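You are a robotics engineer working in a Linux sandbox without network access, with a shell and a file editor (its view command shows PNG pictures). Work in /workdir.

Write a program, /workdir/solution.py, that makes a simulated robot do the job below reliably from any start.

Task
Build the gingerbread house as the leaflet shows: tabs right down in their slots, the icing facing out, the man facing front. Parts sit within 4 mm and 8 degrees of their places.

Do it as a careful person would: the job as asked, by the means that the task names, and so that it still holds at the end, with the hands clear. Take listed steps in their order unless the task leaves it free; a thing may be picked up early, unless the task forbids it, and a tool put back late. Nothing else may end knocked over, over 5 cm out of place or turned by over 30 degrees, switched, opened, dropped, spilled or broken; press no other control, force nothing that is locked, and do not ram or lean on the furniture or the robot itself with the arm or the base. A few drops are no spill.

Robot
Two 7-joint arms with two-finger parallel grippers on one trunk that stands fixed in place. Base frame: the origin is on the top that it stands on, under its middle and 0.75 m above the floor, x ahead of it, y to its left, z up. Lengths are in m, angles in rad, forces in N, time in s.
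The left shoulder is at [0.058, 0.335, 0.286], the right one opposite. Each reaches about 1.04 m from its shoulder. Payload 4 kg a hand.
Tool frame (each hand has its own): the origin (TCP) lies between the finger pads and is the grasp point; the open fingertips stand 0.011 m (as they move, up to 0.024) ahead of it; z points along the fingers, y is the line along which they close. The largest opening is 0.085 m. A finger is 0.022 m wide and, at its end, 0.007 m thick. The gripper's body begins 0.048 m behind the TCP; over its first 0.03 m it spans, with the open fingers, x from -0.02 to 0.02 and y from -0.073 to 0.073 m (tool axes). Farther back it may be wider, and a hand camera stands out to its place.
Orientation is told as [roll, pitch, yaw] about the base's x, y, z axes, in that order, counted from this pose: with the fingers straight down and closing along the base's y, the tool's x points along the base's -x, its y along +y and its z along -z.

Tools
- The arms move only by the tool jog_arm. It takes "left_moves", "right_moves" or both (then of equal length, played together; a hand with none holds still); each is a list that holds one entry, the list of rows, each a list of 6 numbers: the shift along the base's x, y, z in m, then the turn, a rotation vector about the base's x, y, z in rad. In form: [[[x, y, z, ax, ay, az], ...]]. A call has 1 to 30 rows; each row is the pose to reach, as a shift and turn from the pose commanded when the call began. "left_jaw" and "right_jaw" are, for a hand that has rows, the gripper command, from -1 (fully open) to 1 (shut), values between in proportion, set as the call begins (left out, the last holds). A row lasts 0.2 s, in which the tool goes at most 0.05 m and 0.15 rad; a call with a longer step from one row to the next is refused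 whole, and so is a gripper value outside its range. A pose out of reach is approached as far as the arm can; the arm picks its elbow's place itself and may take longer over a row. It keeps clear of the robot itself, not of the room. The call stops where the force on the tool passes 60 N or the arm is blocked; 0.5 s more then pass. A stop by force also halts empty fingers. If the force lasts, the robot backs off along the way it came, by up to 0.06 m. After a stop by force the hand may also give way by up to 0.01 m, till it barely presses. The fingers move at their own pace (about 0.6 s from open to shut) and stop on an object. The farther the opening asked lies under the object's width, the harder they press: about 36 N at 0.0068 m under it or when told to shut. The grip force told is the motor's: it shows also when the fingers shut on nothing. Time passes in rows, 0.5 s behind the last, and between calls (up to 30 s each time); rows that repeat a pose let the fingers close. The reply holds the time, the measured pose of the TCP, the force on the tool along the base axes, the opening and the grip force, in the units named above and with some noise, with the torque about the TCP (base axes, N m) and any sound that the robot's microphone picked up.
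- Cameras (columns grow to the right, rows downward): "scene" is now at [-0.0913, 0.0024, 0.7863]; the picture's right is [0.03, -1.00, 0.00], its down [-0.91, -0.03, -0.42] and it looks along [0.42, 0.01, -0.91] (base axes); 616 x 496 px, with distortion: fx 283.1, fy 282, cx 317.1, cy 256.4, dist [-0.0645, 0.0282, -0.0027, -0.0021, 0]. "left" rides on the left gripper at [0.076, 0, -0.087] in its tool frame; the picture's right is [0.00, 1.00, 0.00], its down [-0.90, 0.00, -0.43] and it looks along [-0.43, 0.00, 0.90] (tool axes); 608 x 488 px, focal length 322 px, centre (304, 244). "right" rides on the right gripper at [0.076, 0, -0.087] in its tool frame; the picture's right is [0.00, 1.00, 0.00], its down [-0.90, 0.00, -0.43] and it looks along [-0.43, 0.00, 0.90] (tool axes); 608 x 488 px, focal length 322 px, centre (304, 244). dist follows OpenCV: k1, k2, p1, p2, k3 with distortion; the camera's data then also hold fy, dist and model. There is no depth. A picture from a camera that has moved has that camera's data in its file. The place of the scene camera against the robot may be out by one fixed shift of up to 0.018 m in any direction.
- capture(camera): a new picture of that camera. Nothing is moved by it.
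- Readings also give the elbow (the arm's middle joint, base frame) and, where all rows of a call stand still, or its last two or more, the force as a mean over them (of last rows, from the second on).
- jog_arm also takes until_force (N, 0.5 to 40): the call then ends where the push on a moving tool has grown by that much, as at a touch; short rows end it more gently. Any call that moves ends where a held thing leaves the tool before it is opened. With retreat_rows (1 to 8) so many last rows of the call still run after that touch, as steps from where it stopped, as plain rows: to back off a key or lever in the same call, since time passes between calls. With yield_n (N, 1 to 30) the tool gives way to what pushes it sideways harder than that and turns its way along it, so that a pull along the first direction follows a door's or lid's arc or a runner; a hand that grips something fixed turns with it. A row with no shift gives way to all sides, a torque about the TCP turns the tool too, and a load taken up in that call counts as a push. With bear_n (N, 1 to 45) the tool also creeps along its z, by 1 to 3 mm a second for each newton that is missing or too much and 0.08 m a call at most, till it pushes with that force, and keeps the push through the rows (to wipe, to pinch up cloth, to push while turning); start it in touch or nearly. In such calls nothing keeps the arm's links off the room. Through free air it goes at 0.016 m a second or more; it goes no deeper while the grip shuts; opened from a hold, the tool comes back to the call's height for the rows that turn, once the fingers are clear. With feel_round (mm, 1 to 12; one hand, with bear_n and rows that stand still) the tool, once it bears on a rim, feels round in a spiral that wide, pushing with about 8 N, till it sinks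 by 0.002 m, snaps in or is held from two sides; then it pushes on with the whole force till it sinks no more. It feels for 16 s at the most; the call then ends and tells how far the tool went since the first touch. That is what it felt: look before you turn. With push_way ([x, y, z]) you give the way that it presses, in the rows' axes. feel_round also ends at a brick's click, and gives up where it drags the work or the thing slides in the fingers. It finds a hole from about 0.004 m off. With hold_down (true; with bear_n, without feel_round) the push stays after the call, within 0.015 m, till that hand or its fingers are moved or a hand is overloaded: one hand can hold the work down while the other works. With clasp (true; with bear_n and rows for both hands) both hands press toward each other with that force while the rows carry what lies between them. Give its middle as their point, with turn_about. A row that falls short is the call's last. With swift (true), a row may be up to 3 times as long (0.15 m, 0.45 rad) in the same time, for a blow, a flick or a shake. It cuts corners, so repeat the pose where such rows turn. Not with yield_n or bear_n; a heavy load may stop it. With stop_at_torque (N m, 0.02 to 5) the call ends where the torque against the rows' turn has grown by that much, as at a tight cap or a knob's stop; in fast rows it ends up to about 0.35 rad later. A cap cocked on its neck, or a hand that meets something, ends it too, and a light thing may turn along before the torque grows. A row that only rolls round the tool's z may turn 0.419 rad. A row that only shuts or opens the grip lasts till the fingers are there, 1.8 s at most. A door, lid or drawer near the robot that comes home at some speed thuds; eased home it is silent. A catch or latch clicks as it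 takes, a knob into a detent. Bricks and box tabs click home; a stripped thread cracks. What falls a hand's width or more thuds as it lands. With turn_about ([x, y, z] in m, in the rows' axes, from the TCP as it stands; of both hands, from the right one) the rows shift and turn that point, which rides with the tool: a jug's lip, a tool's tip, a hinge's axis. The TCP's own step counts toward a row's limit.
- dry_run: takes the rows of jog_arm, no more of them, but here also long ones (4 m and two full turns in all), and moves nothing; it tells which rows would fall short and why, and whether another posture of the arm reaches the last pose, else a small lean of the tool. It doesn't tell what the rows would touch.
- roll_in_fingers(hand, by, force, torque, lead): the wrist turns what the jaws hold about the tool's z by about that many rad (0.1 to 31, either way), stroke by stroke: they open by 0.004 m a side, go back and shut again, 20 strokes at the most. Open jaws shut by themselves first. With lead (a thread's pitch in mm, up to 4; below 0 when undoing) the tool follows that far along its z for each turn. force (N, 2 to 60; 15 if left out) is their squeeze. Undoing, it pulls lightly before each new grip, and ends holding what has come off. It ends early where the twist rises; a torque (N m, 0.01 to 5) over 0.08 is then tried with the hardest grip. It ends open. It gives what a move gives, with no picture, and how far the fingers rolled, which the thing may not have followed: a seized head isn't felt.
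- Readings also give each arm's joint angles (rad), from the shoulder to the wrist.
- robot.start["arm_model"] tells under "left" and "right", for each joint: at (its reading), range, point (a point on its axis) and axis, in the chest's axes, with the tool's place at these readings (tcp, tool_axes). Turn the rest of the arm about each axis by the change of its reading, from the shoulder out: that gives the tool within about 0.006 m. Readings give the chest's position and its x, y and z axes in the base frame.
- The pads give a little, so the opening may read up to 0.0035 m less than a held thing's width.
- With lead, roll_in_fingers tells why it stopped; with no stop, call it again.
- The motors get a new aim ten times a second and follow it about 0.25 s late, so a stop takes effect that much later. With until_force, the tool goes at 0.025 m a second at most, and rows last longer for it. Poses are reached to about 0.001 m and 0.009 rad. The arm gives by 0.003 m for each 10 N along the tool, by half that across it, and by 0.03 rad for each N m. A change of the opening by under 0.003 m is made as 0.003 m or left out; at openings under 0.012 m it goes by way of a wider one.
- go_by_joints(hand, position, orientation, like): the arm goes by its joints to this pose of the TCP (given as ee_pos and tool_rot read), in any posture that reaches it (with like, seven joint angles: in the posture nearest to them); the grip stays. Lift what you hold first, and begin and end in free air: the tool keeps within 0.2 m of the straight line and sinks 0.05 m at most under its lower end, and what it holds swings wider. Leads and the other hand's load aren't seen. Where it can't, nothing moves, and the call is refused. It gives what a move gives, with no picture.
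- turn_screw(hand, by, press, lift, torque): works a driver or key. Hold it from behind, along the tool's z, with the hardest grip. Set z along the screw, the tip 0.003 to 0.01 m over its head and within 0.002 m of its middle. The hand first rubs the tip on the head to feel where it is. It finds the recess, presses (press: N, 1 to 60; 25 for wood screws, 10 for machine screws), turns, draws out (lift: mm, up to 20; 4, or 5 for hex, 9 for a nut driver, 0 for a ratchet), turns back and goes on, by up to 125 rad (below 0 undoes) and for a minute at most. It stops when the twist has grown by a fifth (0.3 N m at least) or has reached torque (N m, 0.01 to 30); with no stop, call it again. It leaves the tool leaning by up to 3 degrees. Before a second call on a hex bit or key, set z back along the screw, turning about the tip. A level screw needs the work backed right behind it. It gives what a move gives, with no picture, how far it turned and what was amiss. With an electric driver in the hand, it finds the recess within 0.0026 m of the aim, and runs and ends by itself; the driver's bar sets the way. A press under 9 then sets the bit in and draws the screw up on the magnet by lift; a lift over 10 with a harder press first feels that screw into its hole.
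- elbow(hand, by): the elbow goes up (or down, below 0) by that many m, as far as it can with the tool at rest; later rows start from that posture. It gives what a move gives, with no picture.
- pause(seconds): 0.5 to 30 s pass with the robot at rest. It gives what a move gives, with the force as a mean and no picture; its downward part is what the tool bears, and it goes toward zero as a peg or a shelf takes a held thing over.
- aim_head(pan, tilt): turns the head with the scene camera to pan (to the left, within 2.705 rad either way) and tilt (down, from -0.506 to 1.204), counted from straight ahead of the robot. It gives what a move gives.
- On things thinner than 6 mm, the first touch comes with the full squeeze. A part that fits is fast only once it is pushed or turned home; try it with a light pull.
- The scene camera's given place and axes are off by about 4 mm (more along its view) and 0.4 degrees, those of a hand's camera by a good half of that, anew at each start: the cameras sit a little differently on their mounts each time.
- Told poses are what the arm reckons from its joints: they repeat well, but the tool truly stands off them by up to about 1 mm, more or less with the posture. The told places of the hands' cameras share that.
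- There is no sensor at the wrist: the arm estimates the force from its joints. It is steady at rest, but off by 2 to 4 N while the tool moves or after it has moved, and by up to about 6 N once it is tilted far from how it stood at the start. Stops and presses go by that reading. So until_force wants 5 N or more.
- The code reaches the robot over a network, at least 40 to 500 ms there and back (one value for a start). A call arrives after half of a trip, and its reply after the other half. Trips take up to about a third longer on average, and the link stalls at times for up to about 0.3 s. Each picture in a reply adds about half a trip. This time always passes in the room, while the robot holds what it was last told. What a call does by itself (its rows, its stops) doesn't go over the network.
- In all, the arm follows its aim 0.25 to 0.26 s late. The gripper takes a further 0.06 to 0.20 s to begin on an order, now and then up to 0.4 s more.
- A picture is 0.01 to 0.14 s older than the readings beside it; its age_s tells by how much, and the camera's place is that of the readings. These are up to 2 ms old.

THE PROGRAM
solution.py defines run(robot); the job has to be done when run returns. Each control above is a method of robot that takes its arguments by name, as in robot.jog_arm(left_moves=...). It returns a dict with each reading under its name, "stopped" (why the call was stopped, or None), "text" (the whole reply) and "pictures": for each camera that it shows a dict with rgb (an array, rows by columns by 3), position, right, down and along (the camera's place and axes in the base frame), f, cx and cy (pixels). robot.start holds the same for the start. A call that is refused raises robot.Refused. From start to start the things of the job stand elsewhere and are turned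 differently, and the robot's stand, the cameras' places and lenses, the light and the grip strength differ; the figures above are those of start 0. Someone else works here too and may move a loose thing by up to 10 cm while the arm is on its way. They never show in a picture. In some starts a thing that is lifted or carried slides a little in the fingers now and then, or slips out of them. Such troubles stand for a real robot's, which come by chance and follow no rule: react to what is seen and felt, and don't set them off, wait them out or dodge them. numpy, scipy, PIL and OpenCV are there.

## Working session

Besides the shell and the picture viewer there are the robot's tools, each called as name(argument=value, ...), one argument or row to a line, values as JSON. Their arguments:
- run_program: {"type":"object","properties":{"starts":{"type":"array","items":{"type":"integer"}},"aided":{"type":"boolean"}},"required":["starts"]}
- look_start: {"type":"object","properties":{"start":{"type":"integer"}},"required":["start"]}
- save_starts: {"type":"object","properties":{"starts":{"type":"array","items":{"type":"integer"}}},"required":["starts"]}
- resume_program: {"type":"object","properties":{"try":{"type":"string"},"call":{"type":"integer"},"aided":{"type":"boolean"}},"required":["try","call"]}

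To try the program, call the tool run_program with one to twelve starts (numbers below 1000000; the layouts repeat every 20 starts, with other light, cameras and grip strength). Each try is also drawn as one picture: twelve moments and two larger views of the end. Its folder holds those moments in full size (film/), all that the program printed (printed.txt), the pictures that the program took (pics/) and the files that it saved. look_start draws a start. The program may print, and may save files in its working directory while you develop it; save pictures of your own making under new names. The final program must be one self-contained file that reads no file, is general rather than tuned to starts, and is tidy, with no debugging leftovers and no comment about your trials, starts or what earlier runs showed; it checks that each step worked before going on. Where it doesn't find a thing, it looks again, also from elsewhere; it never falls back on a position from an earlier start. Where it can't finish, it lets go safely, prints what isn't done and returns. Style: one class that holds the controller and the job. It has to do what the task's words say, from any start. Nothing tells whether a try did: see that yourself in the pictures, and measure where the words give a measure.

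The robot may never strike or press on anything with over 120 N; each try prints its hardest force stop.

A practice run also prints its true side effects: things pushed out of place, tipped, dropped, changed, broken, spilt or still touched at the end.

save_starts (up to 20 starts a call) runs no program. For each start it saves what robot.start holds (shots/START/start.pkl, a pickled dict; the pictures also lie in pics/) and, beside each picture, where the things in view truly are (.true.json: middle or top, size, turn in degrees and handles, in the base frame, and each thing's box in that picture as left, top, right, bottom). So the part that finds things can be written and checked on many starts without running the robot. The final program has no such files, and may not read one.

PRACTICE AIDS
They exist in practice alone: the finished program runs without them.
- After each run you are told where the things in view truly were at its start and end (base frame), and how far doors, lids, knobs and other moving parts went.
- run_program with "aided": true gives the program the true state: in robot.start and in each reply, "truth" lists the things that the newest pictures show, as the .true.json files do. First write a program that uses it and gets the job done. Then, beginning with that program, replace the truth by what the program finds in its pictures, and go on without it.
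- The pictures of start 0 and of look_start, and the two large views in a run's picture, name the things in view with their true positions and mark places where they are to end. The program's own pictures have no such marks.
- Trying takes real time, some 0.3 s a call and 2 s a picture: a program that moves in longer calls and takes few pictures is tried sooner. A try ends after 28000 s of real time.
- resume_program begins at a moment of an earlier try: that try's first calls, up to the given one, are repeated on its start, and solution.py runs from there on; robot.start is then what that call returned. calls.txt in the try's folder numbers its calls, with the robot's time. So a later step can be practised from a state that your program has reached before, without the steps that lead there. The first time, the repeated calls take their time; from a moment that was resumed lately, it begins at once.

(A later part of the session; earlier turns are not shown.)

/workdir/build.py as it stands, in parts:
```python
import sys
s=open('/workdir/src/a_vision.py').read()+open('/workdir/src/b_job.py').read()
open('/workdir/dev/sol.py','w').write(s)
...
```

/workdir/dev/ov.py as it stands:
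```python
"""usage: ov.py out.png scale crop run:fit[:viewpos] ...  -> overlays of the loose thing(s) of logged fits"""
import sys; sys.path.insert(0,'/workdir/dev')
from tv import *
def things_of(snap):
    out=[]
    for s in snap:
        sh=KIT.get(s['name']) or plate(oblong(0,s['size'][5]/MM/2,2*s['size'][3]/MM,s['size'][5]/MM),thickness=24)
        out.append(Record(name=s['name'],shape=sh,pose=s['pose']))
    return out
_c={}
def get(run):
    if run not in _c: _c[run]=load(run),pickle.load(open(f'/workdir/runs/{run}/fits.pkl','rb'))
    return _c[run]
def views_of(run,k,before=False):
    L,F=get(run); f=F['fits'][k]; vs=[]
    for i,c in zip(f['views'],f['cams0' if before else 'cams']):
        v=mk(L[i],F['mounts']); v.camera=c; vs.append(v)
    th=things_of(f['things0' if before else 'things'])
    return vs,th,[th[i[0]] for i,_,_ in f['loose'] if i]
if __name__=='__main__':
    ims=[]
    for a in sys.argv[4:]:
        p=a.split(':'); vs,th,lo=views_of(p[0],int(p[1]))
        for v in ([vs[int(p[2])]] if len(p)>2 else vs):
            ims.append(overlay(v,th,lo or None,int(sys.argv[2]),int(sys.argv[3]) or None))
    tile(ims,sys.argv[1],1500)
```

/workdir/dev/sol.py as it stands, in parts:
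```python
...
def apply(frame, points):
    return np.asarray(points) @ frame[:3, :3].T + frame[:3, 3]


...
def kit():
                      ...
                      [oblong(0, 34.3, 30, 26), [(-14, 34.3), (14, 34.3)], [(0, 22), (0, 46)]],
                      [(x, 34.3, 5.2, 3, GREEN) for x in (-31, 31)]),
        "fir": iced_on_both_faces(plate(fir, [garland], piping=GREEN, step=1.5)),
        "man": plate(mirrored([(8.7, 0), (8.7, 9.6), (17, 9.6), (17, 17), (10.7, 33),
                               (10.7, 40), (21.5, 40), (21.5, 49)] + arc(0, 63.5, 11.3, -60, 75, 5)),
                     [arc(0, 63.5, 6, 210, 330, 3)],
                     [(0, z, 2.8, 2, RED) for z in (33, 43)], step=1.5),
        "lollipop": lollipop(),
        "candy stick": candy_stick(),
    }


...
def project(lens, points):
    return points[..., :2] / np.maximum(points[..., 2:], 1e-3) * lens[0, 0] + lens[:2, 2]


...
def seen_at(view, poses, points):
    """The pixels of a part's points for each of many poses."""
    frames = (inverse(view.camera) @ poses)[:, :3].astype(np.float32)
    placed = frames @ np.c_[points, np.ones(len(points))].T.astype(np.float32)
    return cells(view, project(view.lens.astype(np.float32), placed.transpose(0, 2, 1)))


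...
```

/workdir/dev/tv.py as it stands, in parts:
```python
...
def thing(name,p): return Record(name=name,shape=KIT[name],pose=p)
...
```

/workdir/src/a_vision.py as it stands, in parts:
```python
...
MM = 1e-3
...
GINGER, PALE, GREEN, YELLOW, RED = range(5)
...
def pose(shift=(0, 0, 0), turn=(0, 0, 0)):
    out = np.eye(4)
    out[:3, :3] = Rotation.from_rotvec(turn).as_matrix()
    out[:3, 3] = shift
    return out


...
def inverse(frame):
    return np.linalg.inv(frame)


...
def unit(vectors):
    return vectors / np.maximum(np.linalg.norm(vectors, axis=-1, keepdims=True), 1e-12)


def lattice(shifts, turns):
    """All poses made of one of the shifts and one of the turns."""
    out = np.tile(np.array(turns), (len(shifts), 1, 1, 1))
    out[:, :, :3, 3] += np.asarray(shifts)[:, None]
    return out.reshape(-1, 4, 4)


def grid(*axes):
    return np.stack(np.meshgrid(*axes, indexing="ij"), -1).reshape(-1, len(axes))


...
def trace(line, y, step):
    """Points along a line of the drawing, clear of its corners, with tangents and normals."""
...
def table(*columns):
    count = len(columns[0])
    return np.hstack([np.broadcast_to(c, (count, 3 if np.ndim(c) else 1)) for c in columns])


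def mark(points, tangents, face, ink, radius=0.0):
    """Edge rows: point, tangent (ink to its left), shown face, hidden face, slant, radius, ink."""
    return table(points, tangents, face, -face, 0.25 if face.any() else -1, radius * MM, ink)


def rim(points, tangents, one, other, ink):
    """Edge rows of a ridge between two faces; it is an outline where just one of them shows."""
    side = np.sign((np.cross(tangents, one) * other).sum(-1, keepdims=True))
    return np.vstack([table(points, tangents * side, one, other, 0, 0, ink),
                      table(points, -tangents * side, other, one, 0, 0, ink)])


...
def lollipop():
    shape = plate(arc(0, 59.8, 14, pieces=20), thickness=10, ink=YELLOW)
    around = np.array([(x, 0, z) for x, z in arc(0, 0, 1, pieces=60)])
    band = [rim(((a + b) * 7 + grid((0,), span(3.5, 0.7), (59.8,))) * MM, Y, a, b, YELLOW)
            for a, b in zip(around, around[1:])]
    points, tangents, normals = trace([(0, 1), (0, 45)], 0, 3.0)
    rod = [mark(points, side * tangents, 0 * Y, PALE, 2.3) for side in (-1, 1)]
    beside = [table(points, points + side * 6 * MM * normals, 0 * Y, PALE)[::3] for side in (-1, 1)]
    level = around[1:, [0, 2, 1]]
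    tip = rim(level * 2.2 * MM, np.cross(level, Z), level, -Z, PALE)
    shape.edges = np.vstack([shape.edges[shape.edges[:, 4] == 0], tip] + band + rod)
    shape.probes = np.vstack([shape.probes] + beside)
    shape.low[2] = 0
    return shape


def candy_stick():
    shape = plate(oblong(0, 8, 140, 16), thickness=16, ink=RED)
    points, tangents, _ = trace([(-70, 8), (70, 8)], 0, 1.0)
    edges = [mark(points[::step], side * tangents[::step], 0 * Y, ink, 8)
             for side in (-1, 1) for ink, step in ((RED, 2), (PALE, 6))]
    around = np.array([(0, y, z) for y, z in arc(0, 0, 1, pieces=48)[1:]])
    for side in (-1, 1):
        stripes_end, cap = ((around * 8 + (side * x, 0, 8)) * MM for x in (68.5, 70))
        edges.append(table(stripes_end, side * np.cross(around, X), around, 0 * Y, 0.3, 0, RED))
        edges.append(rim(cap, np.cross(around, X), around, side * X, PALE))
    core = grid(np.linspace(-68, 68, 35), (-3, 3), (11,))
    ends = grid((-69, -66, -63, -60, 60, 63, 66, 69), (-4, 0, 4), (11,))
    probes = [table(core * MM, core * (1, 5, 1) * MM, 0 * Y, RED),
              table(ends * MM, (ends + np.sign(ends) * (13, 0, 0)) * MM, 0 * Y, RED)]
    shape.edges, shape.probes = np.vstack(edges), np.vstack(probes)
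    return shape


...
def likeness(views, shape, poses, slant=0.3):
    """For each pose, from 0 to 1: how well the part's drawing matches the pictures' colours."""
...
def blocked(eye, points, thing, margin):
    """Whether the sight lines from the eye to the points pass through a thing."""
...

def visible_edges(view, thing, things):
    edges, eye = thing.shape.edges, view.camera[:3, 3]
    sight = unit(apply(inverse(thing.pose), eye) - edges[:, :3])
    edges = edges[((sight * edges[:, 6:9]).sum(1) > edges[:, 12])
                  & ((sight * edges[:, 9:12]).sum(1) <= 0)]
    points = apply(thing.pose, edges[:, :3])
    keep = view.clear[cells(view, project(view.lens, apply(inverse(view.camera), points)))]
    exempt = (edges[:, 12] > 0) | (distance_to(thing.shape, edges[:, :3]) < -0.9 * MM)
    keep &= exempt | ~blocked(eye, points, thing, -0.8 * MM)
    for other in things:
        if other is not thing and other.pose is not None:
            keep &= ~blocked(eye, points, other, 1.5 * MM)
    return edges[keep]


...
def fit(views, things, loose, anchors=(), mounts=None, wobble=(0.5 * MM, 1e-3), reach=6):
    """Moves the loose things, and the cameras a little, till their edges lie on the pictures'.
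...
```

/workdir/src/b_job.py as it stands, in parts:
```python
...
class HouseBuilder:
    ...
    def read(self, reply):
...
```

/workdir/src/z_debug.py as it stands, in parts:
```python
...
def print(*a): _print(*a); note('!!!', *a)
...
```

View /tmp/a.png

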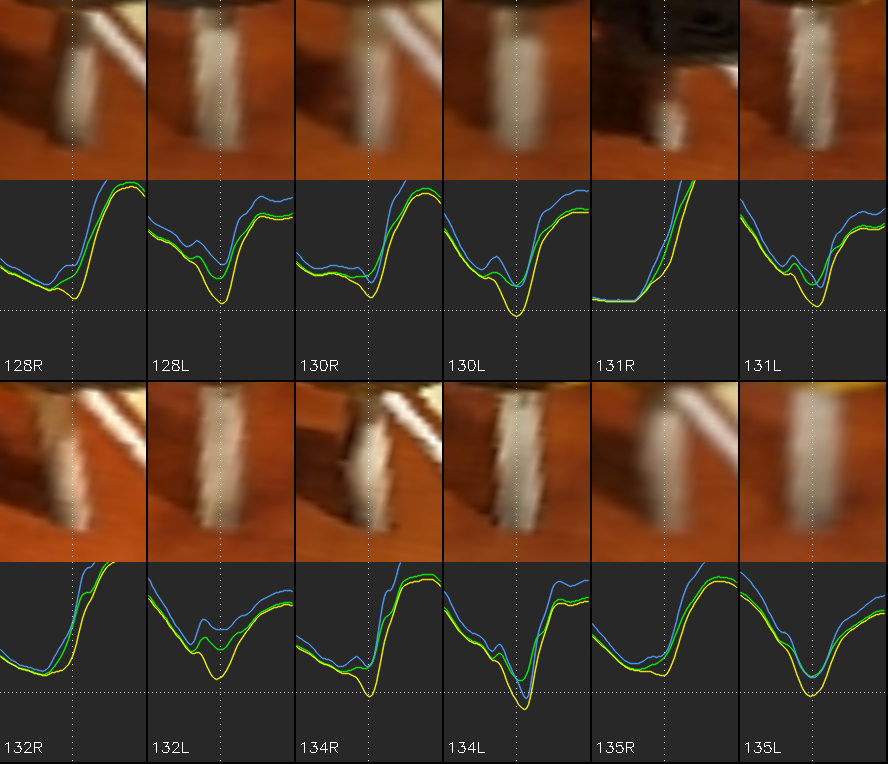

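```bash
cd /workdir && grep -h REVIEW runs/019_*/detail.txt | sed -E 's/(window|door) gable/\1/; s/candy stick/stick/; s/TRUE.*//' | awk '{a[$2]=a[$2] " | " $3 " " $4 " " $6} END{for(k in a) print k, a[k]}' | cut -c1-330; grep -h INSPECT runs/019_*/detail.txt | grep -E "stick|roof" | sed -E 's/candy stick/stick/' | awk '{a[$2]=a[$2] " | " $3 " " $4 " " $6} END{for(k in a) print k, a[k]}' | cut -c1-400; grep -h -B1 -A0 "INSPECT candy" runs/019_start128/detail.txt runs/019_start131/detail.txt | cut -c1-150;  grep -h "SEATED candy" runs/019_start128/detail.txt runs/019_start131/detail.txt
```

```text
fir  | 0.9 0.7 0.48/591 | 1.0 0.6 0.44/551 | 0.7 1.2 0.53/652 | 1.0 0.2 0.51/639 | 1.0 0.7 0.48/584 | 1.7 1.2 0.48/606 | 0.7 1.0 0.47/578 | 1.7 0.9 0.45/571 | 1.6 1.6 0.53/676 | 0.7 0.8 0.54/669 | 0.8 0.4 0.44/535 | 1.6 2.2 0.39/488
window  | 0.4 0.1 0.63/140 | 0.2 0.2 0.55/122 | 0.6 0.2 0.68/151 | 0.9 0.3 0.60/132 | 0.4 0.4 0.68/158 | 1.1 0.3 0.46/98
lollipop  | 0.7 0.5 0.58/305 | 0.6 0.4 0.65/322 | 0.6 0.6 0.62/338 | 0.6 0.4 0.71/351 | 3.4 7.1 0.60/311 | 3.3 7.5 0.74/385 | 0.8 0.1 0.57/308 | 0.3 1.2 0.66/332 | 0.6 0.6 0.58/308 | 0.7 0.5 0.73/367 | 0.7 0.1 0.57/308 | 0.7 0.2 0.55/278
wall  | 0.2 0.4 0.62/13 | 0.9 0.5 0.40/21 | 0.7 0.6 0.63/12 | 0.6 0.9 0.65/32 | 0.7 0.2 0.75/12 | 0.2 0.6 0.44/30 | 0.1 0.9 0.60/12 | 0.0 0.4 0.34/22 | 0.6 0.5 0.71/12 | 0.9 0.5 0.43/29 | 0.2 0.5 0.40/6 | 0.4 0.2 0.43/30
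roof  | 1.9 0.3 0.72/2181 | 1.0 0.5 0.67/1488 | 1.7 0.4 0.71/2096 | 0.8 0.5 0.69/1531 | 1.5 0.4 0.72/2106 | 0.8 0.4 0.68/1490 | 1.5 0.4 0.72/2124 | 0.9 0.5 0.66/1470 | 1.4 0.3 0.74/2153 | 1.0 0.5 0.68/1505 | 1.5 0.4 0.69/2023 | 0.6 0.2 0.64/1422
stick  | 0.7 0.5 0.39/708 | 0.9 0.3 0.40/719 | 1.1 0.1 0.42/761 | 1.1 0.3 0.38/693 | 1.2 0.3 0.41/730 | 0.3 0.5 0.37/670
man  | 0.4 0.4 0.61/523 | 0.4 0.6 0.61/515 | 0.6 0.8 0.61/517 | 0.4 0.5 0.60/523 | 0.8 0.8 0.55/465 | 0.4 0.6 0.50/434
door  | 0.7 0.3 0.67/579 | 0.6 0.3 0.61/531 | 0.9 0.6 0.68/588 | 1.0 0.2 0.68/589 | 0.6 0.5 0.69/599 | 0.7 0.5 0.64/543
roof  | 1.0 0.5 0.76/405 | 2.0 0.2 0.76/633 | 1.1 0.5 0.73/395 | 1.4 0.2 0.72/555 | 0.9 0.4 0.74/420 | 1.7 0.3 0.74/597 | 0.9 0.4 0.75/408 | 1.6 0.1 0.75/583 | 1.0 0.5 0.76/421 | 1.5 0.3 0.75/586 | 1.3 0.5 0.70/347 | 0.6 0.2 0.72/565 | 1.0 0.5 0.78/415 | 1.3 0.3 0.75/539 | 0.7 0.5 0.70/370 | 1.5 0.3 0.71/548
stick  | 7.5 0.2 0.39/194 | 0.4 0.3 0.38/193 | 1.3 1.1 0.36/180 | 0.9 0.2 0.41/207 | 5.5 0.3 0.38/188 | 1.1 0.1 0.40/199 | 1.0 0.2 0.40/199 | 0.5 0.2 0.39/193 | 1.2 0.3 0.41/204 | 0.3 0.6 0.36/181
  fit 116 [68, 69] candy stick m 0.39/194 moved [ 7.44 -1.29  0.    0.02 -0.16 -0.03] off [ 7.44 -1.29  0.    0.02 -0.16 -0.03]
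INSPECT candy stick 7.5 0.2 m 0.39/194
--
  fit 130 [77, 78] candy stick m 0.39/196 moved [ 0.14 -0.43 -0.08  0.01 -0.11 -0.34] off [ 0.14 -0.43 -0.08  0.01 -0.11 -0.34]
INSPECT candy stick 0.4 0.3 m 0.38/193
--
  fit 116 [68, 69] candy stick m 0.38/188 moved [-5.46 -1.15  0.01  0.08  0.33  0.1 ] off [-5.46 -1.15  0.01  0.08  0.33  0.1 ]
INSPECT candy stick 5.5 0.3 m 0.38/188
--
  fit 130 [77, 78] candy stick m 0.40/200 moved [ 0.31 -1.    0.02  0.12  0.05  0.08] off [ 0.31 -1.    0.02  0.12  0.05  0.08]
INSPECT candy stick 1.1 0.1 m 0.40/199
SEATED candy stick [ 0.1  -0.1   0.37  0.08 -0.22  0.16]
SEATED candy stick [ 0.19 -0.12  0.37 -0.15  0.    0.14]
SEATED candy stick [-0.76 -0.57  0.47 -0.09  0.06  0.04]
SEATED candy stick [ 0.04 -0.15  0.47 -0.11 -0.01  0.01]
```

```bash
cd /workdir && grep -h "INSPECT lol" runs/019_start131/detail.txt | awk '{printf "%s/%s ", $3, $4}'; echo; for r in 128 131; do grep -A36 "===== candy" runs/019_start$r/detail.txt | grep -v -E "cams|^plan" | sed -E 's/ jL.*//; s/  +/ /g; s/\[ /[/g' | cut -c1-135 | head -21; done
```

```text
2.9/5.0 1.1/1.9 1.1/1.7 
===== candy stick call 159
160 267.8 jog 12 r [-259.4 -499.1 250.5] F [3.3, 1.1, -0.3] w 0.0852 0.1 
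161 274.2 jog 28 l [5.2 -160.5 70.3] F [-0.2, -1.2, 0.3] w 0.0264 0.0 
 fit 104 [61] candy stick m 0.20/52 moved [-2.27 -0.7 -0. 0. -0. 0.07] at [-2.27 -160.7 -12. 0. -0. 0.07]
search candy stick True 0.03
163 277.7 jog 8 lU [-2.2 -160.5 15.1] F [-1.0, -1.5, 0.1] w 0.0264 0.1 
164 278.9 jog 2 l [-2.1 -160.4 15.3] F [-1.2, -1.0, 0.3] w 0.0159 7.4 
GRIP candy stick left 15.9/7.4
165 280.1 jog 3 l [-1.9 -160.5 35.8] F [0.0, -1.2, -1.2] w 0.0156 7.7 
166 282.9 jog 11 l [0.1 21.7 167.2] F [0.6, -0.5, -1.2] w 0.0156 7.1 
 fit 106 [62, 63] candy stick m 0.17/82 moved [0.27 -0.02 -1.44 -0. 0.23 0.04] off [0.05 -0.07 32.46 -0.06 0.39 90.04]
 fit 107 [62, 63] candy stick m 0.16/77 moved [1.26 -0.02 -1.45 -0. 0.29 -0.02] off [0.04 0.91 32.45 -0.11 0.44 89.98]
 fit 108 [62, 63] candy stick m 0.11/55 moved [-0.64 -0.38 -1.06 -0.06 0.59 -0.05] off [0.39 15.01 26.83 -0.39 0.63 89.95]
 fit 109 [62, 63] candy stick m 0.11/53 moved [-0.7 -0.36 -0.61 -0.05 1.15 -0.06] off [0.36 14.95 27.28 -0.82 1.07 89.94]
169 287.1 jog 15 l [-0.1 22.2 157. ] F [-0.6, -1.4, -0.8] w 0.0156 7.8 
 rows 1 4461 4231
 fit 111 [64, 65] candy stick m 0.22/107 moved [0.14 0.11 0.27 0. -0.34 0.05] off [0.18 -0.12 22.33 0.08 -0.17 0.18]
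172 289.6 jog 8 lU [0.1 22.5 134.6] F [-0.7, -0.9, 0.9] w 0.0156 8.0 
 rows 1 4461 4406
 fit 113 [66, 67] candy stick m 0.24/119 moved [0.27 -0.03 0.2 -0. 0.05 -0.02] off [0.1 -0.1 0.37 0.08 -0.22 0.16]
SEATED candy stick [0.1 -0.1 0.37 0.08 -0.22 0.16]
===== candy stick call 159
160 271.2 jog 12 r [-259.7 -499. 249.3] F [0.4, 0.6, 0.5] w 0.0853 0.0 
161 277.7 jog 27 l [86.1 -187.7 70.3] F [-0.6, 0.9, 0.6] w 0.0265 0.1 
 fit 104 [61] candy stick m 0.20/54 moved [0.2 -1.89 -0. 0.02 0.05 -2.71] at [80. -186.1 -12. -0.07 0.03 171.29]
search candy stick True 0.03
163 281.1 jog 8 lU [79.6 -186. 15.2] F [1.0, 0.9, 1.3] w 0.0265 0.1 
164 282.5 jog 2 l [79.7 -186.1 15.5] F [1.1, 0.8, 1.4] w 0.0155 7.1 
GRIP candy stick left 15.5/7.1
165 283.7 jog 3 l [79.7 -186.1 35.9] F [-0.4, 0.4, -1.4] w 0.0155 7.9 
166 287.3 jog 11 l [-0.1 21.9 166.9] F [1.1, 0.2, 0.3] w 0.0155 7.6 
 fit 106 [62, 63] candy stick m 0.18/88 moved [-1. 0.05 -1.9 0. -0.08 -0.12] off [-0.47 -0.7 31.49 0.26 0. 89.58]
 fit 107 [62, 63] candy stick m 0.21/101 moved [-3.48 0.07 -1.87 0.01 -0.12 -0.15] off [-0.5 -3.18 31.52 0.28 -0.02 89.55]
 fit 108 [62, 63] candy stick m 0.09/46 moved [-1.35 0.38 -0.68 0.05 -1.06 -0.19] off [-0.9 -17.05 26.7 1.06 -0.73 89.51]
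 fit 109 [62, 63] candy stick m 0.12/58 moved [-4.62 0.28 0.87 0.03 -2.69 -0.24] off [-0.81 -20.32 28.25 2.32 -2.02 89.44]
169 292.3 jog 15 l [0.6 25.3 157.8] F [1.7, 0.4, -0.4] w 0.0155 7.7 
 rows 1 4812 4656
 fit 111 [64, 65] candy stick m 0.26/129 moved [-0.47 -0.09 -0.68 -0. -0.82 0.04] off [-1.07 -0.31 21.75 0.2 -0.72 0.06]
172 294.9 jog 8 lU [0.5 26.6 136.6] F [0.3, 2.1, 0.8] w 0.0155 7.8 
 rows 1 4812 4783
 fit 113 [66, 67] candy stick m 0.26/130 moved [-0.44 0.01 -0.14 0.01 -0.18 -0.02] off [-0.76 -0.57 0.47 -0.09 0.06 0.04]
SEATED candy stick [-0.76 -0.57 0.47 -0.09 0.06 0.04]
```

```bash
cd /workdir && python3 dev/ov.py /tmp/a.png 2 25 019_start128:104 019_start128:107:0 019_start128:107:1 019_start131:104 019_start131:107:0 019_start131:107:1 && python3 -c "
import cv2; print(cv2.imread('/tmp/a.png').shape)"
```

```text
(931, 1174, 3)
```

View /tmp/a.png

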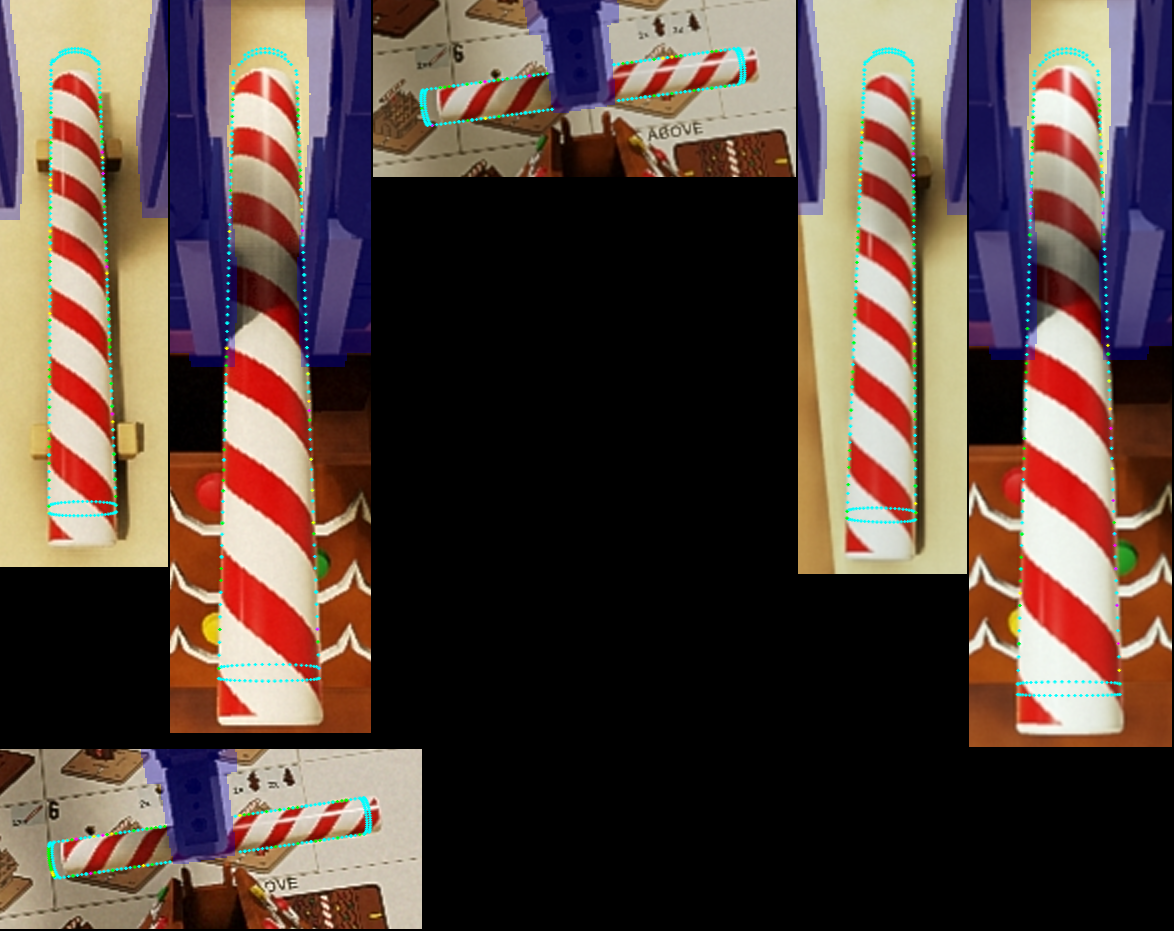

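```bash
cd /workdir && cp src/a_vision.py dev/a_vision_019.py && cp src/b_job.py dev/b_job_019.py && python3 - <<'EOF'
import re
p='/workdir/src/a_vision.py'; s=open(p).read()
def rep(a,b):
    global s
    assert s.count(a)==1,(s.count(a),a)
    s=s.replace(a,b)
rep('''    points, tangents, normals = trace([(0, 1), (0, 45)], 0, 3.0)
    rod = [mark(points, side * tangents, 0 * Y, PALE, 2.3) for side in (-1, 1)]
    beside = [table(points, points + side * 6 * MM * normals, 0 * Y, PALE)[::3] for side in (-1, 1)]
    level = around[1:, [0, 2, 1]]
    tip = rim(level * 2.2 * MM, np.cross(level, Z), level, -Z, PALE)
    shape.edges = np.vstack([shape.edges[shape.edges[:, 4] == 0], tip] + band + rod)
''','''    points, tangents, normals = trace([(0, 1), (0, 45)], 0, 1.5)
    rod = [mark(points, side * tangents, 0 * Y, PALE, 2.4) for side in (-1, 1)]
    beside = [table(points, points + side * 6 * MM * normals, 0 * Y, PALE)[::6] for side in (-1, 1)]
    shape.edges = np.vstack([shape.edges[shape.edges[:, 4] == 0]] + band + rod)
''')
rep('''    ends = grid((-69, -66, -63, -60, 60, 63, 66, 69), (-4, 0, 4), (11,))
    probes = [table(core * MM, core * (1, 5, 1) * MM, 0 * Y, RED),
              table(ends * MM, (ends + np.sign(ends) * (13, 0, 0)) * MM, 0 * Y, RED)]
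''','''    probes = [table(core * MM, core * (1, 5, 1) * MM, 0 * Y, RED)]
    for side, inset in product((-1, 1), (2, 5, 8)):
        on, beyond = ((around[::4] * 6.5 + (side * x, 0, 8)) * MM for x in (69 - inset, 71 + inset))
        probes.append(table(on, beyond, 0 * Y, RED))
''')
rep('''    for other in things:
        if other is not thing and other.pose is not None:
            keep &= ~blocked(eye, points, other, 1.5 * MM)
    return edges[keep]
''','''    flanks = points + 0.06 * unit(np.cross(points - eye, edges[:, 3:6] @ thing.pose[:3, :3].T))
    for other in things:
        if other is not thing and other.pose is not None:
            keep &= ~blocked(eye, points, other, 1.5 * MM)
            if thing.name == "lollipop" and other.name in ("wall", "roof"):
                keep &= (edges[:, 14] != PALE) | ~blocked(flanks, points, other, 15 * MM)
    return edges[keep]
''')
rep('''def visible_edges(view, thing, things):
''','''def visible_edges(view, thing, things):
    """The edges of a thing that show; the side of a rod that the house shades shows none."""
''')
open(p,'w').write(s)
EOF
cat > dev/t21.py <<'EOF'
import sys,glob,os; sys.path.insert(0,'/workdir/dev')
from ov import *
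PINCH = pose((0, 0, 0.0175))
for run in sorted(glob.glob('/workdir/runs/019_*')+glob.glob('/workdir/runs/016_*'))[:]:
    run=os.path.basename(run)
    try: L,F=get(run)
    except Exception: continue
    seen=set(); out=[]
    for k,f in enumerate(F['fits']):
        if not f['loose'] or not f['loose'][0][0] or tuple(f['views']) in seen: continue
        t=f['things0'][f['loose'][0][0][0]]
        if t['name']!='candy stick' or len(out)>=3: continue
        seen.add(tuple(f['views']))
        vs,th,lo=views_of(run,k); p=lo[0]; p0=p.pose
        xs=np.arange(-20,20.1,1)*MM; sc=likeness(vs,p.shape,p0@lattice(grid(xs,(0,),(0,)),[np.eye(4)]),slant=0)
        best=[]
        for dx in (-10,-5,0,5,10):
            p.pose=p0@pose(dx*MM*X); fit([Record(**vars(v)) for v in vs],th,[(p,p.pose,np.array([3*MM,.5*MM,.5*MM,.001,.01,.01]))],wobble=(1e-5,1e-5),reach=4)
            best.append((p.hits,(inverse(p0)@p.pose)[0,3]*1000))
        out.append('%dv like %+3.0f (%.2f) hits %+5.1f'%(len(vs),xs[sc.argmax()]*1000,sc.max(),max(best)[1]))
    if out: print(run[-3:],' | '.join(out))
EOF
python3 dev/t21.py
```

```text
121 10v like  +1 (0.23) hits  +0.2
122 10v like  +3 (0.22) hits  -1.2
123 10v like  -7 (0.25) hits  -0.1
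124 10v like  -8 (0.28) hits  -8.2
125 10v like  -4 (0.29) hits  -5.5
126 10v like  +7 (0.26) hits +10.0
128 10v like  +0 (0.24) hits  +0.0 | 1v like  -1 (0.28) hits  +6.8 | 2v like  +9 (0.13) hits  +7.6
129 10v like  +3 (0.25) hits  -7.5 | 1v like  -1 (0.31) hits  +0.0 | 2v like  -2 (0.22) hits  -0.0
130 10v like  +6 (0.19) hits  +6.1 | 1v like  -8 (0.30) hits  -0.0 | 2v like  +0 (0.14) hits  -0.0
131 10v like  -5 (0.30) hits  -4.2 | 1v like  +1 (0.28) hits  -9.2 | 2v like  -9 (0.14) hits  -7.7
132 10v like  -1 (0.26) hits  -0.1 | 1v like  -2 (0.29) hits  +6.0 | 2v like  +8 (0.21) hits  +7.5
133 10v like  +0 (0.21) hits  +0.4 | 1v like  -1 (0.26) hits +10.4 | 2v like +14 (0.20) hits +10.7
134 10v like  -5 (0.30) hits  +0.2 | 1v like  +2 (0.32) hits  +1.1 | 2v like  +4 (0.22) hits  +0.4
135 10v like  +8 (0.23) hits  +7.2 | 1v like  +1 (0.28) hits  +9.1 | 2v like +10 (0.19) hits  +9.8
```

```bash
cd /workdir && cat > dev/t22.py <<'EOF'
import sys,glob,os; sys.path.insert(0,'/workdir/dev')
from ov import *
vs,th,lo=views_of('019_start128',104); p=lo[0]; p0=p.pose; print(p.shape.probes.shape)
xs=np.arange(-12,16.1,2)*MM; P=p0@lattice(grid(xs,(0,),(0,)),[np.eye(4)])
print(xs*1000)
for rows in (slice(0,70),slice(70,106),slice(106,None)):
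    print(likeness(vs,Record(probes=p.shape.probes[rows],middle=p.shape.middle),P,slant=0))
print(p.shape.probes[70:74]*1000)
cv2.imwrite('/tmp/a.png',np.hstack([vs[0].rgb[:,200:420,::-1],np.dstack([vs[0].inks[RED][:,200:420]*255]*3).astype(np.uint8)]))
EOF
python3 dev/t22.py
```

```text
(142, 10)
[-12. -10.  -8.  -6.  -4.  -2.   0.   2.   4.   6.   8.  10.  12.  14.  16.]
[0.24 0.27 0.25 0.29 0.27 0.3  0.28 0.3  0.28 0.3  0.28 0.29 0.27 0.27 0.26]
[0.   0.02 0.06 0.1  0.15 0.15 0.16 0.16 0.1  0.07 0.08 0.06 0.01 0.01 0.05]
[-0.23 -0.12  0.02  0.21  0.29  0.33  0.35  0.26  0.25  0.16  0.12  0.08  0.03  0.06  0.  ]
[[ -67.      6.44    8.85  -73.      6.44    8.85    0.      0.      0.   4000.  ]
 [ -67.      5.16   11.96  -73.      5.16   11.96    0.      0.      0.   4000.  ]
 [ -67.      2.49   14.01  -73.      2.49   14.01    0.      0.      0.   4000.  ]
 [ -67.     -0.85   14.44  -73.     -0.85   14.44    0.      0.      0.   4000.  ]]
```

```bash
cd /workdir && cat >> dev/t22.py <<'EOF'
v=vs[0]; im=np.hstack([v.rgb[:,:,::-1],np.dstack([v.inks[RED]*255]*3).astype(np.uint8)]).copy()
for c,col in ((slice(0,3),(0,255,0)),(slice(3,6),(255,0,0))):
    for x,y in project(v.lens,apply(inverse(v.camera)@p0,p.shape.probes[70:,c])): im[int(y),int(x)]=col; im[int(y),int(x)+608]=col
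cv2.imwrite('/tmp/a.png',cv2.resize(np.hstack([im[:,255:355],im[:,863:963]])[130:460],None,fx=2.5,fy=2.5,interpolation=cv2.INTER_NEAREST))
EOF
python3 dev/t22.py >/dev/null
```

```text
(no output)
```

View /tmp/a.png

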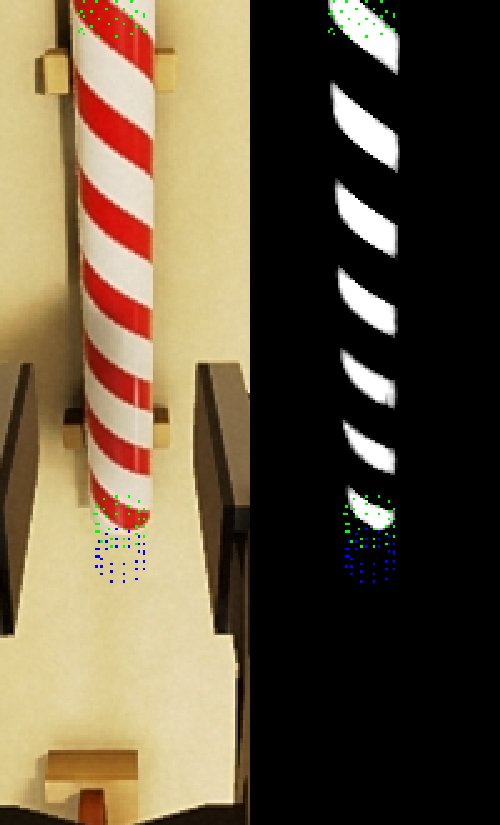

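```bash
cd /workdir && python3 - <<'EOF'
p='/workdir/src/a_vision.py'; s=open(p).read()
a='''    for side, inset in product((-1, 1), (2, 5, 8)):
        on, beyond = ((around[::4] * 6.5 + (side * x, 0, 8)) * MM for x in (69 - inset, 71 + inset))
'''
b='''    for side, inset in product((-1, 1), range(0, 20, 2)):
        on, beyond = ((around[inset // 2::12] * 6 + (side * x, 0, 8)) * MM for x in (68 - inset, 70 + inset))
'''
assert a in s; open(p,'w').write(s.replace(a,b))
EOF
python3 dev/t21.py
```

```text
121 10v like  +5 (0.24) hits  +0.2
122 10v like  -1 (0.21) hits  -1.2
123 10v like  -3 (0.25) hits  -0.1
124 10v like  -8 (0.25) hits  -8.2
125 10v like  -3 (0.28) hits  -5.5
126 10v like  +7 (0.26) hits +10.0
128 10v like  +0 (0.24) hits  +0.0 | 1v like  -2 (0.29) hits  +6.8 | 2v like  +8 (0.18) hits  +7.6
129 10v like  +3 (0.25) hits  -7.5 | 1v like  -1 (0.30) hits  +0.0 | 2v like  -2 (0.20) hits  -0.0
130 10v like  +6 (0.20) hits  +6.1 | 1v like  -9 (0.30) hits  -0.0 | 2v like  +0 (0.19) hits  -0.0
131 10v like  -5 (0.27) hits  -4.2 | 1v like  -7 (0.27) hits  -9.2 | 2v like  -7 (0.19) hits  -7.7
132 10v like  +0 (0.25) hits  -0.1 | 1v like  -3 (0.29) hits  +6.0 | 2v like  +8 (0.22) hits  +7.5
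133 10v like  +1 (0.22) hits  +0.4 | 1v like  -2 (0.26) hits +10.4 | 2v like +10 (0.20) hits +10.7
134 10v like  -1 (0.30) hits  +0.2 | 1v like  +3 (0.29) hits  +1.1 | 2v like  +1 (0.20) hits  +0.4
135 10v like  +8 (0.23) hits  +7.2 | 1v like  +1 (0.29) hits  +9.1 | 2v like +10 (0.19) hits  +9.8
```

```bash
cd /workdir && sed -i 's/slice(70,106),slice(106,None)/slice(70,110),slice(110,None)/' dev/t22.py && python3 dev/t22.py | head -5; python3 - <<'EOF'
import sys; sys.path.insert(0,'/workdir/dev')
from ov import *
vs,th,lo=views_of('019_start128',104); p=lo[0]; v=vs[0]
xs=np.arange(-84,85,4); P=p.pose@lattice(grid(xs*MM,(0,),(0,)),[np.eye(4)])
ring=np.array([(0,6*np.cos(a),8+6*np.sin(a)) for a in np.arange(12)*np.pi/6])*MM
w=seen_at(v,P,ring); print(np.c_[xs,v.inks[RED][w].mean(1),v.clear[w].mean(1)].T)
EOF
```

```text
(150, 10)
[-12. -10.  -8.  -6.  -4.  -2.   0.   2.   4.   6.   8.  10.  12.  14.  16.]
[0.24 0.27 0.25 0.29 0.27 0.3  0.28 0.3  0.28 0.3  0.28 0.29 0.27 0.27 0.26]
[0.05 0.08 0.11 0.2  0.24 0.28 0.24 0.19 0.19 0.16 0.14 0.07 0.07 0.06 0.01]
[-0.02  0.05  0.14  0.18  0.21  0.26  0.25  0.28  0.29  0.33  0.29  0.24  0.18  0.14  0.09]
[[-84.   -80.   -76.   -72.   -68.   -64.   -60.   -56.   -52.   -48.   -44.   -40.   -36.   -32.   -28.   -24.   -20.   -16.   -12.    -8.    -4.     0.     4.     8.    12.    16.    20.    24.
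   28.    32.    36.    40.    44.    48.    52.    56.    60.    64.    68.    72.    76.    80.    84.  ]
 [  0.     0.     0.     0.     0.24   0.32   0.36   0.36   0.15   0.27   0.45   0.33   0.37   0.27   0.2    0.43   0.37   0.37   0.23   0.15   0.4    0.44   0.52   0.3    0.07   0.41   0.67   0.55
    0.28   0.     0.42   0.65   0.56   0.31   0.     0.35   0.66   0.59   0.4    0.     0.04   0.     0.  ]
 [  1.     1.     1.     1.     1.     1.     1.     1.     1.     1.     1.     1.     1.     1.     1.     1.     1.     1.     1.     1.     1.     1.     1.     1.     1.     1.     1.     1.
    1.     1.     1.     1.     1.     1.     1.     1.     1.     1.     1.     1.     1.     1.     1.  ]]
```

```bash
cd /workdir && python3 - <<'EOF'
p='/workdir/src/a_vision.py'; s=open(p).read()
a='''    for side, inset in product((-1, 1), range(0, 20, 2)):
        on, beyond = ((around[inset // 2::12] * 6 + (side * x, 0, 8)) * MM for x in (68 - inset, 70 + inset))
        probes.append(table(on, beyond, 0 * Y, RED))
'''
b='''    for side, inset in product((-1, 1), range(0, 20, 2)):
        ring = around[inset // 2 % 6::6]
        on, beyond = ((ring * 7.5 + (side * x, 0, 8)) * MM for x in (68 - inset, 70 + inset))
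        probes.append(table(on, beyond, ring, RED))
'''
assert a in s; open(p,'w').write(s.replace(a,b))
EOF
python3 dev/t21.py
```

```text
121 10v like  +1 (0.19) hits  +0.2
122 10v like  -6 (0.15) hits  -1.2
123 10v like  +1 (0.19) hits  -0.1
124 10v like  -8 (0.21) hits  -8.2
125 10v like  -4 (0.21) hits  -5.5
126 10v like  +7 (0.19) hits +10.0
128 10v like  +0 (0.19) hits  +0.0 | 1v like  +7 (0.19) hits  +6.8 | 2v like  +8 (0.13) hits  +7.6
129 10v like  -5 (0.20) hits  -7.5 | 1v like  -1 (0.19) hits  +0.0 | 2v like  -1 (0.13) hits  -0.0
130 10v like  +6 (0.16) hits  +6.1 | 1v like  +0 (0.20) hits  -0.0 | 2v like  +0 (0.13) hits  -0.0
131 10v like  -5 (0.21) hits  -4.2 | 1v like -11 (0.19) hits  -9.2 | 2v like  -7 (0.13) hits  -7.7
132 10v like  -1 (0.20) hits  -0.1 | 1v like  +6 (0.19) hits  +6.0 | 2v like  +8 (0.18) hits  +7.5
133 10v like  +1 (0.16) hits  +0.4 | 1v like +10 (0.18) hits +10.4 | 2v like +10 (0.15) hits +10.7
134 10v like  -1 (0.22) hits  +0.2 | 1v like  +2 (0.20) hits  +1.1 | 2v like  +0 (0.13) hits  +0.4
135 10v like  +8 (0.19) hits  +7.2 | 1v like  +1 (0.18) hits  +9.1 | 2v like +11 (0.16) hits  +9.8
```

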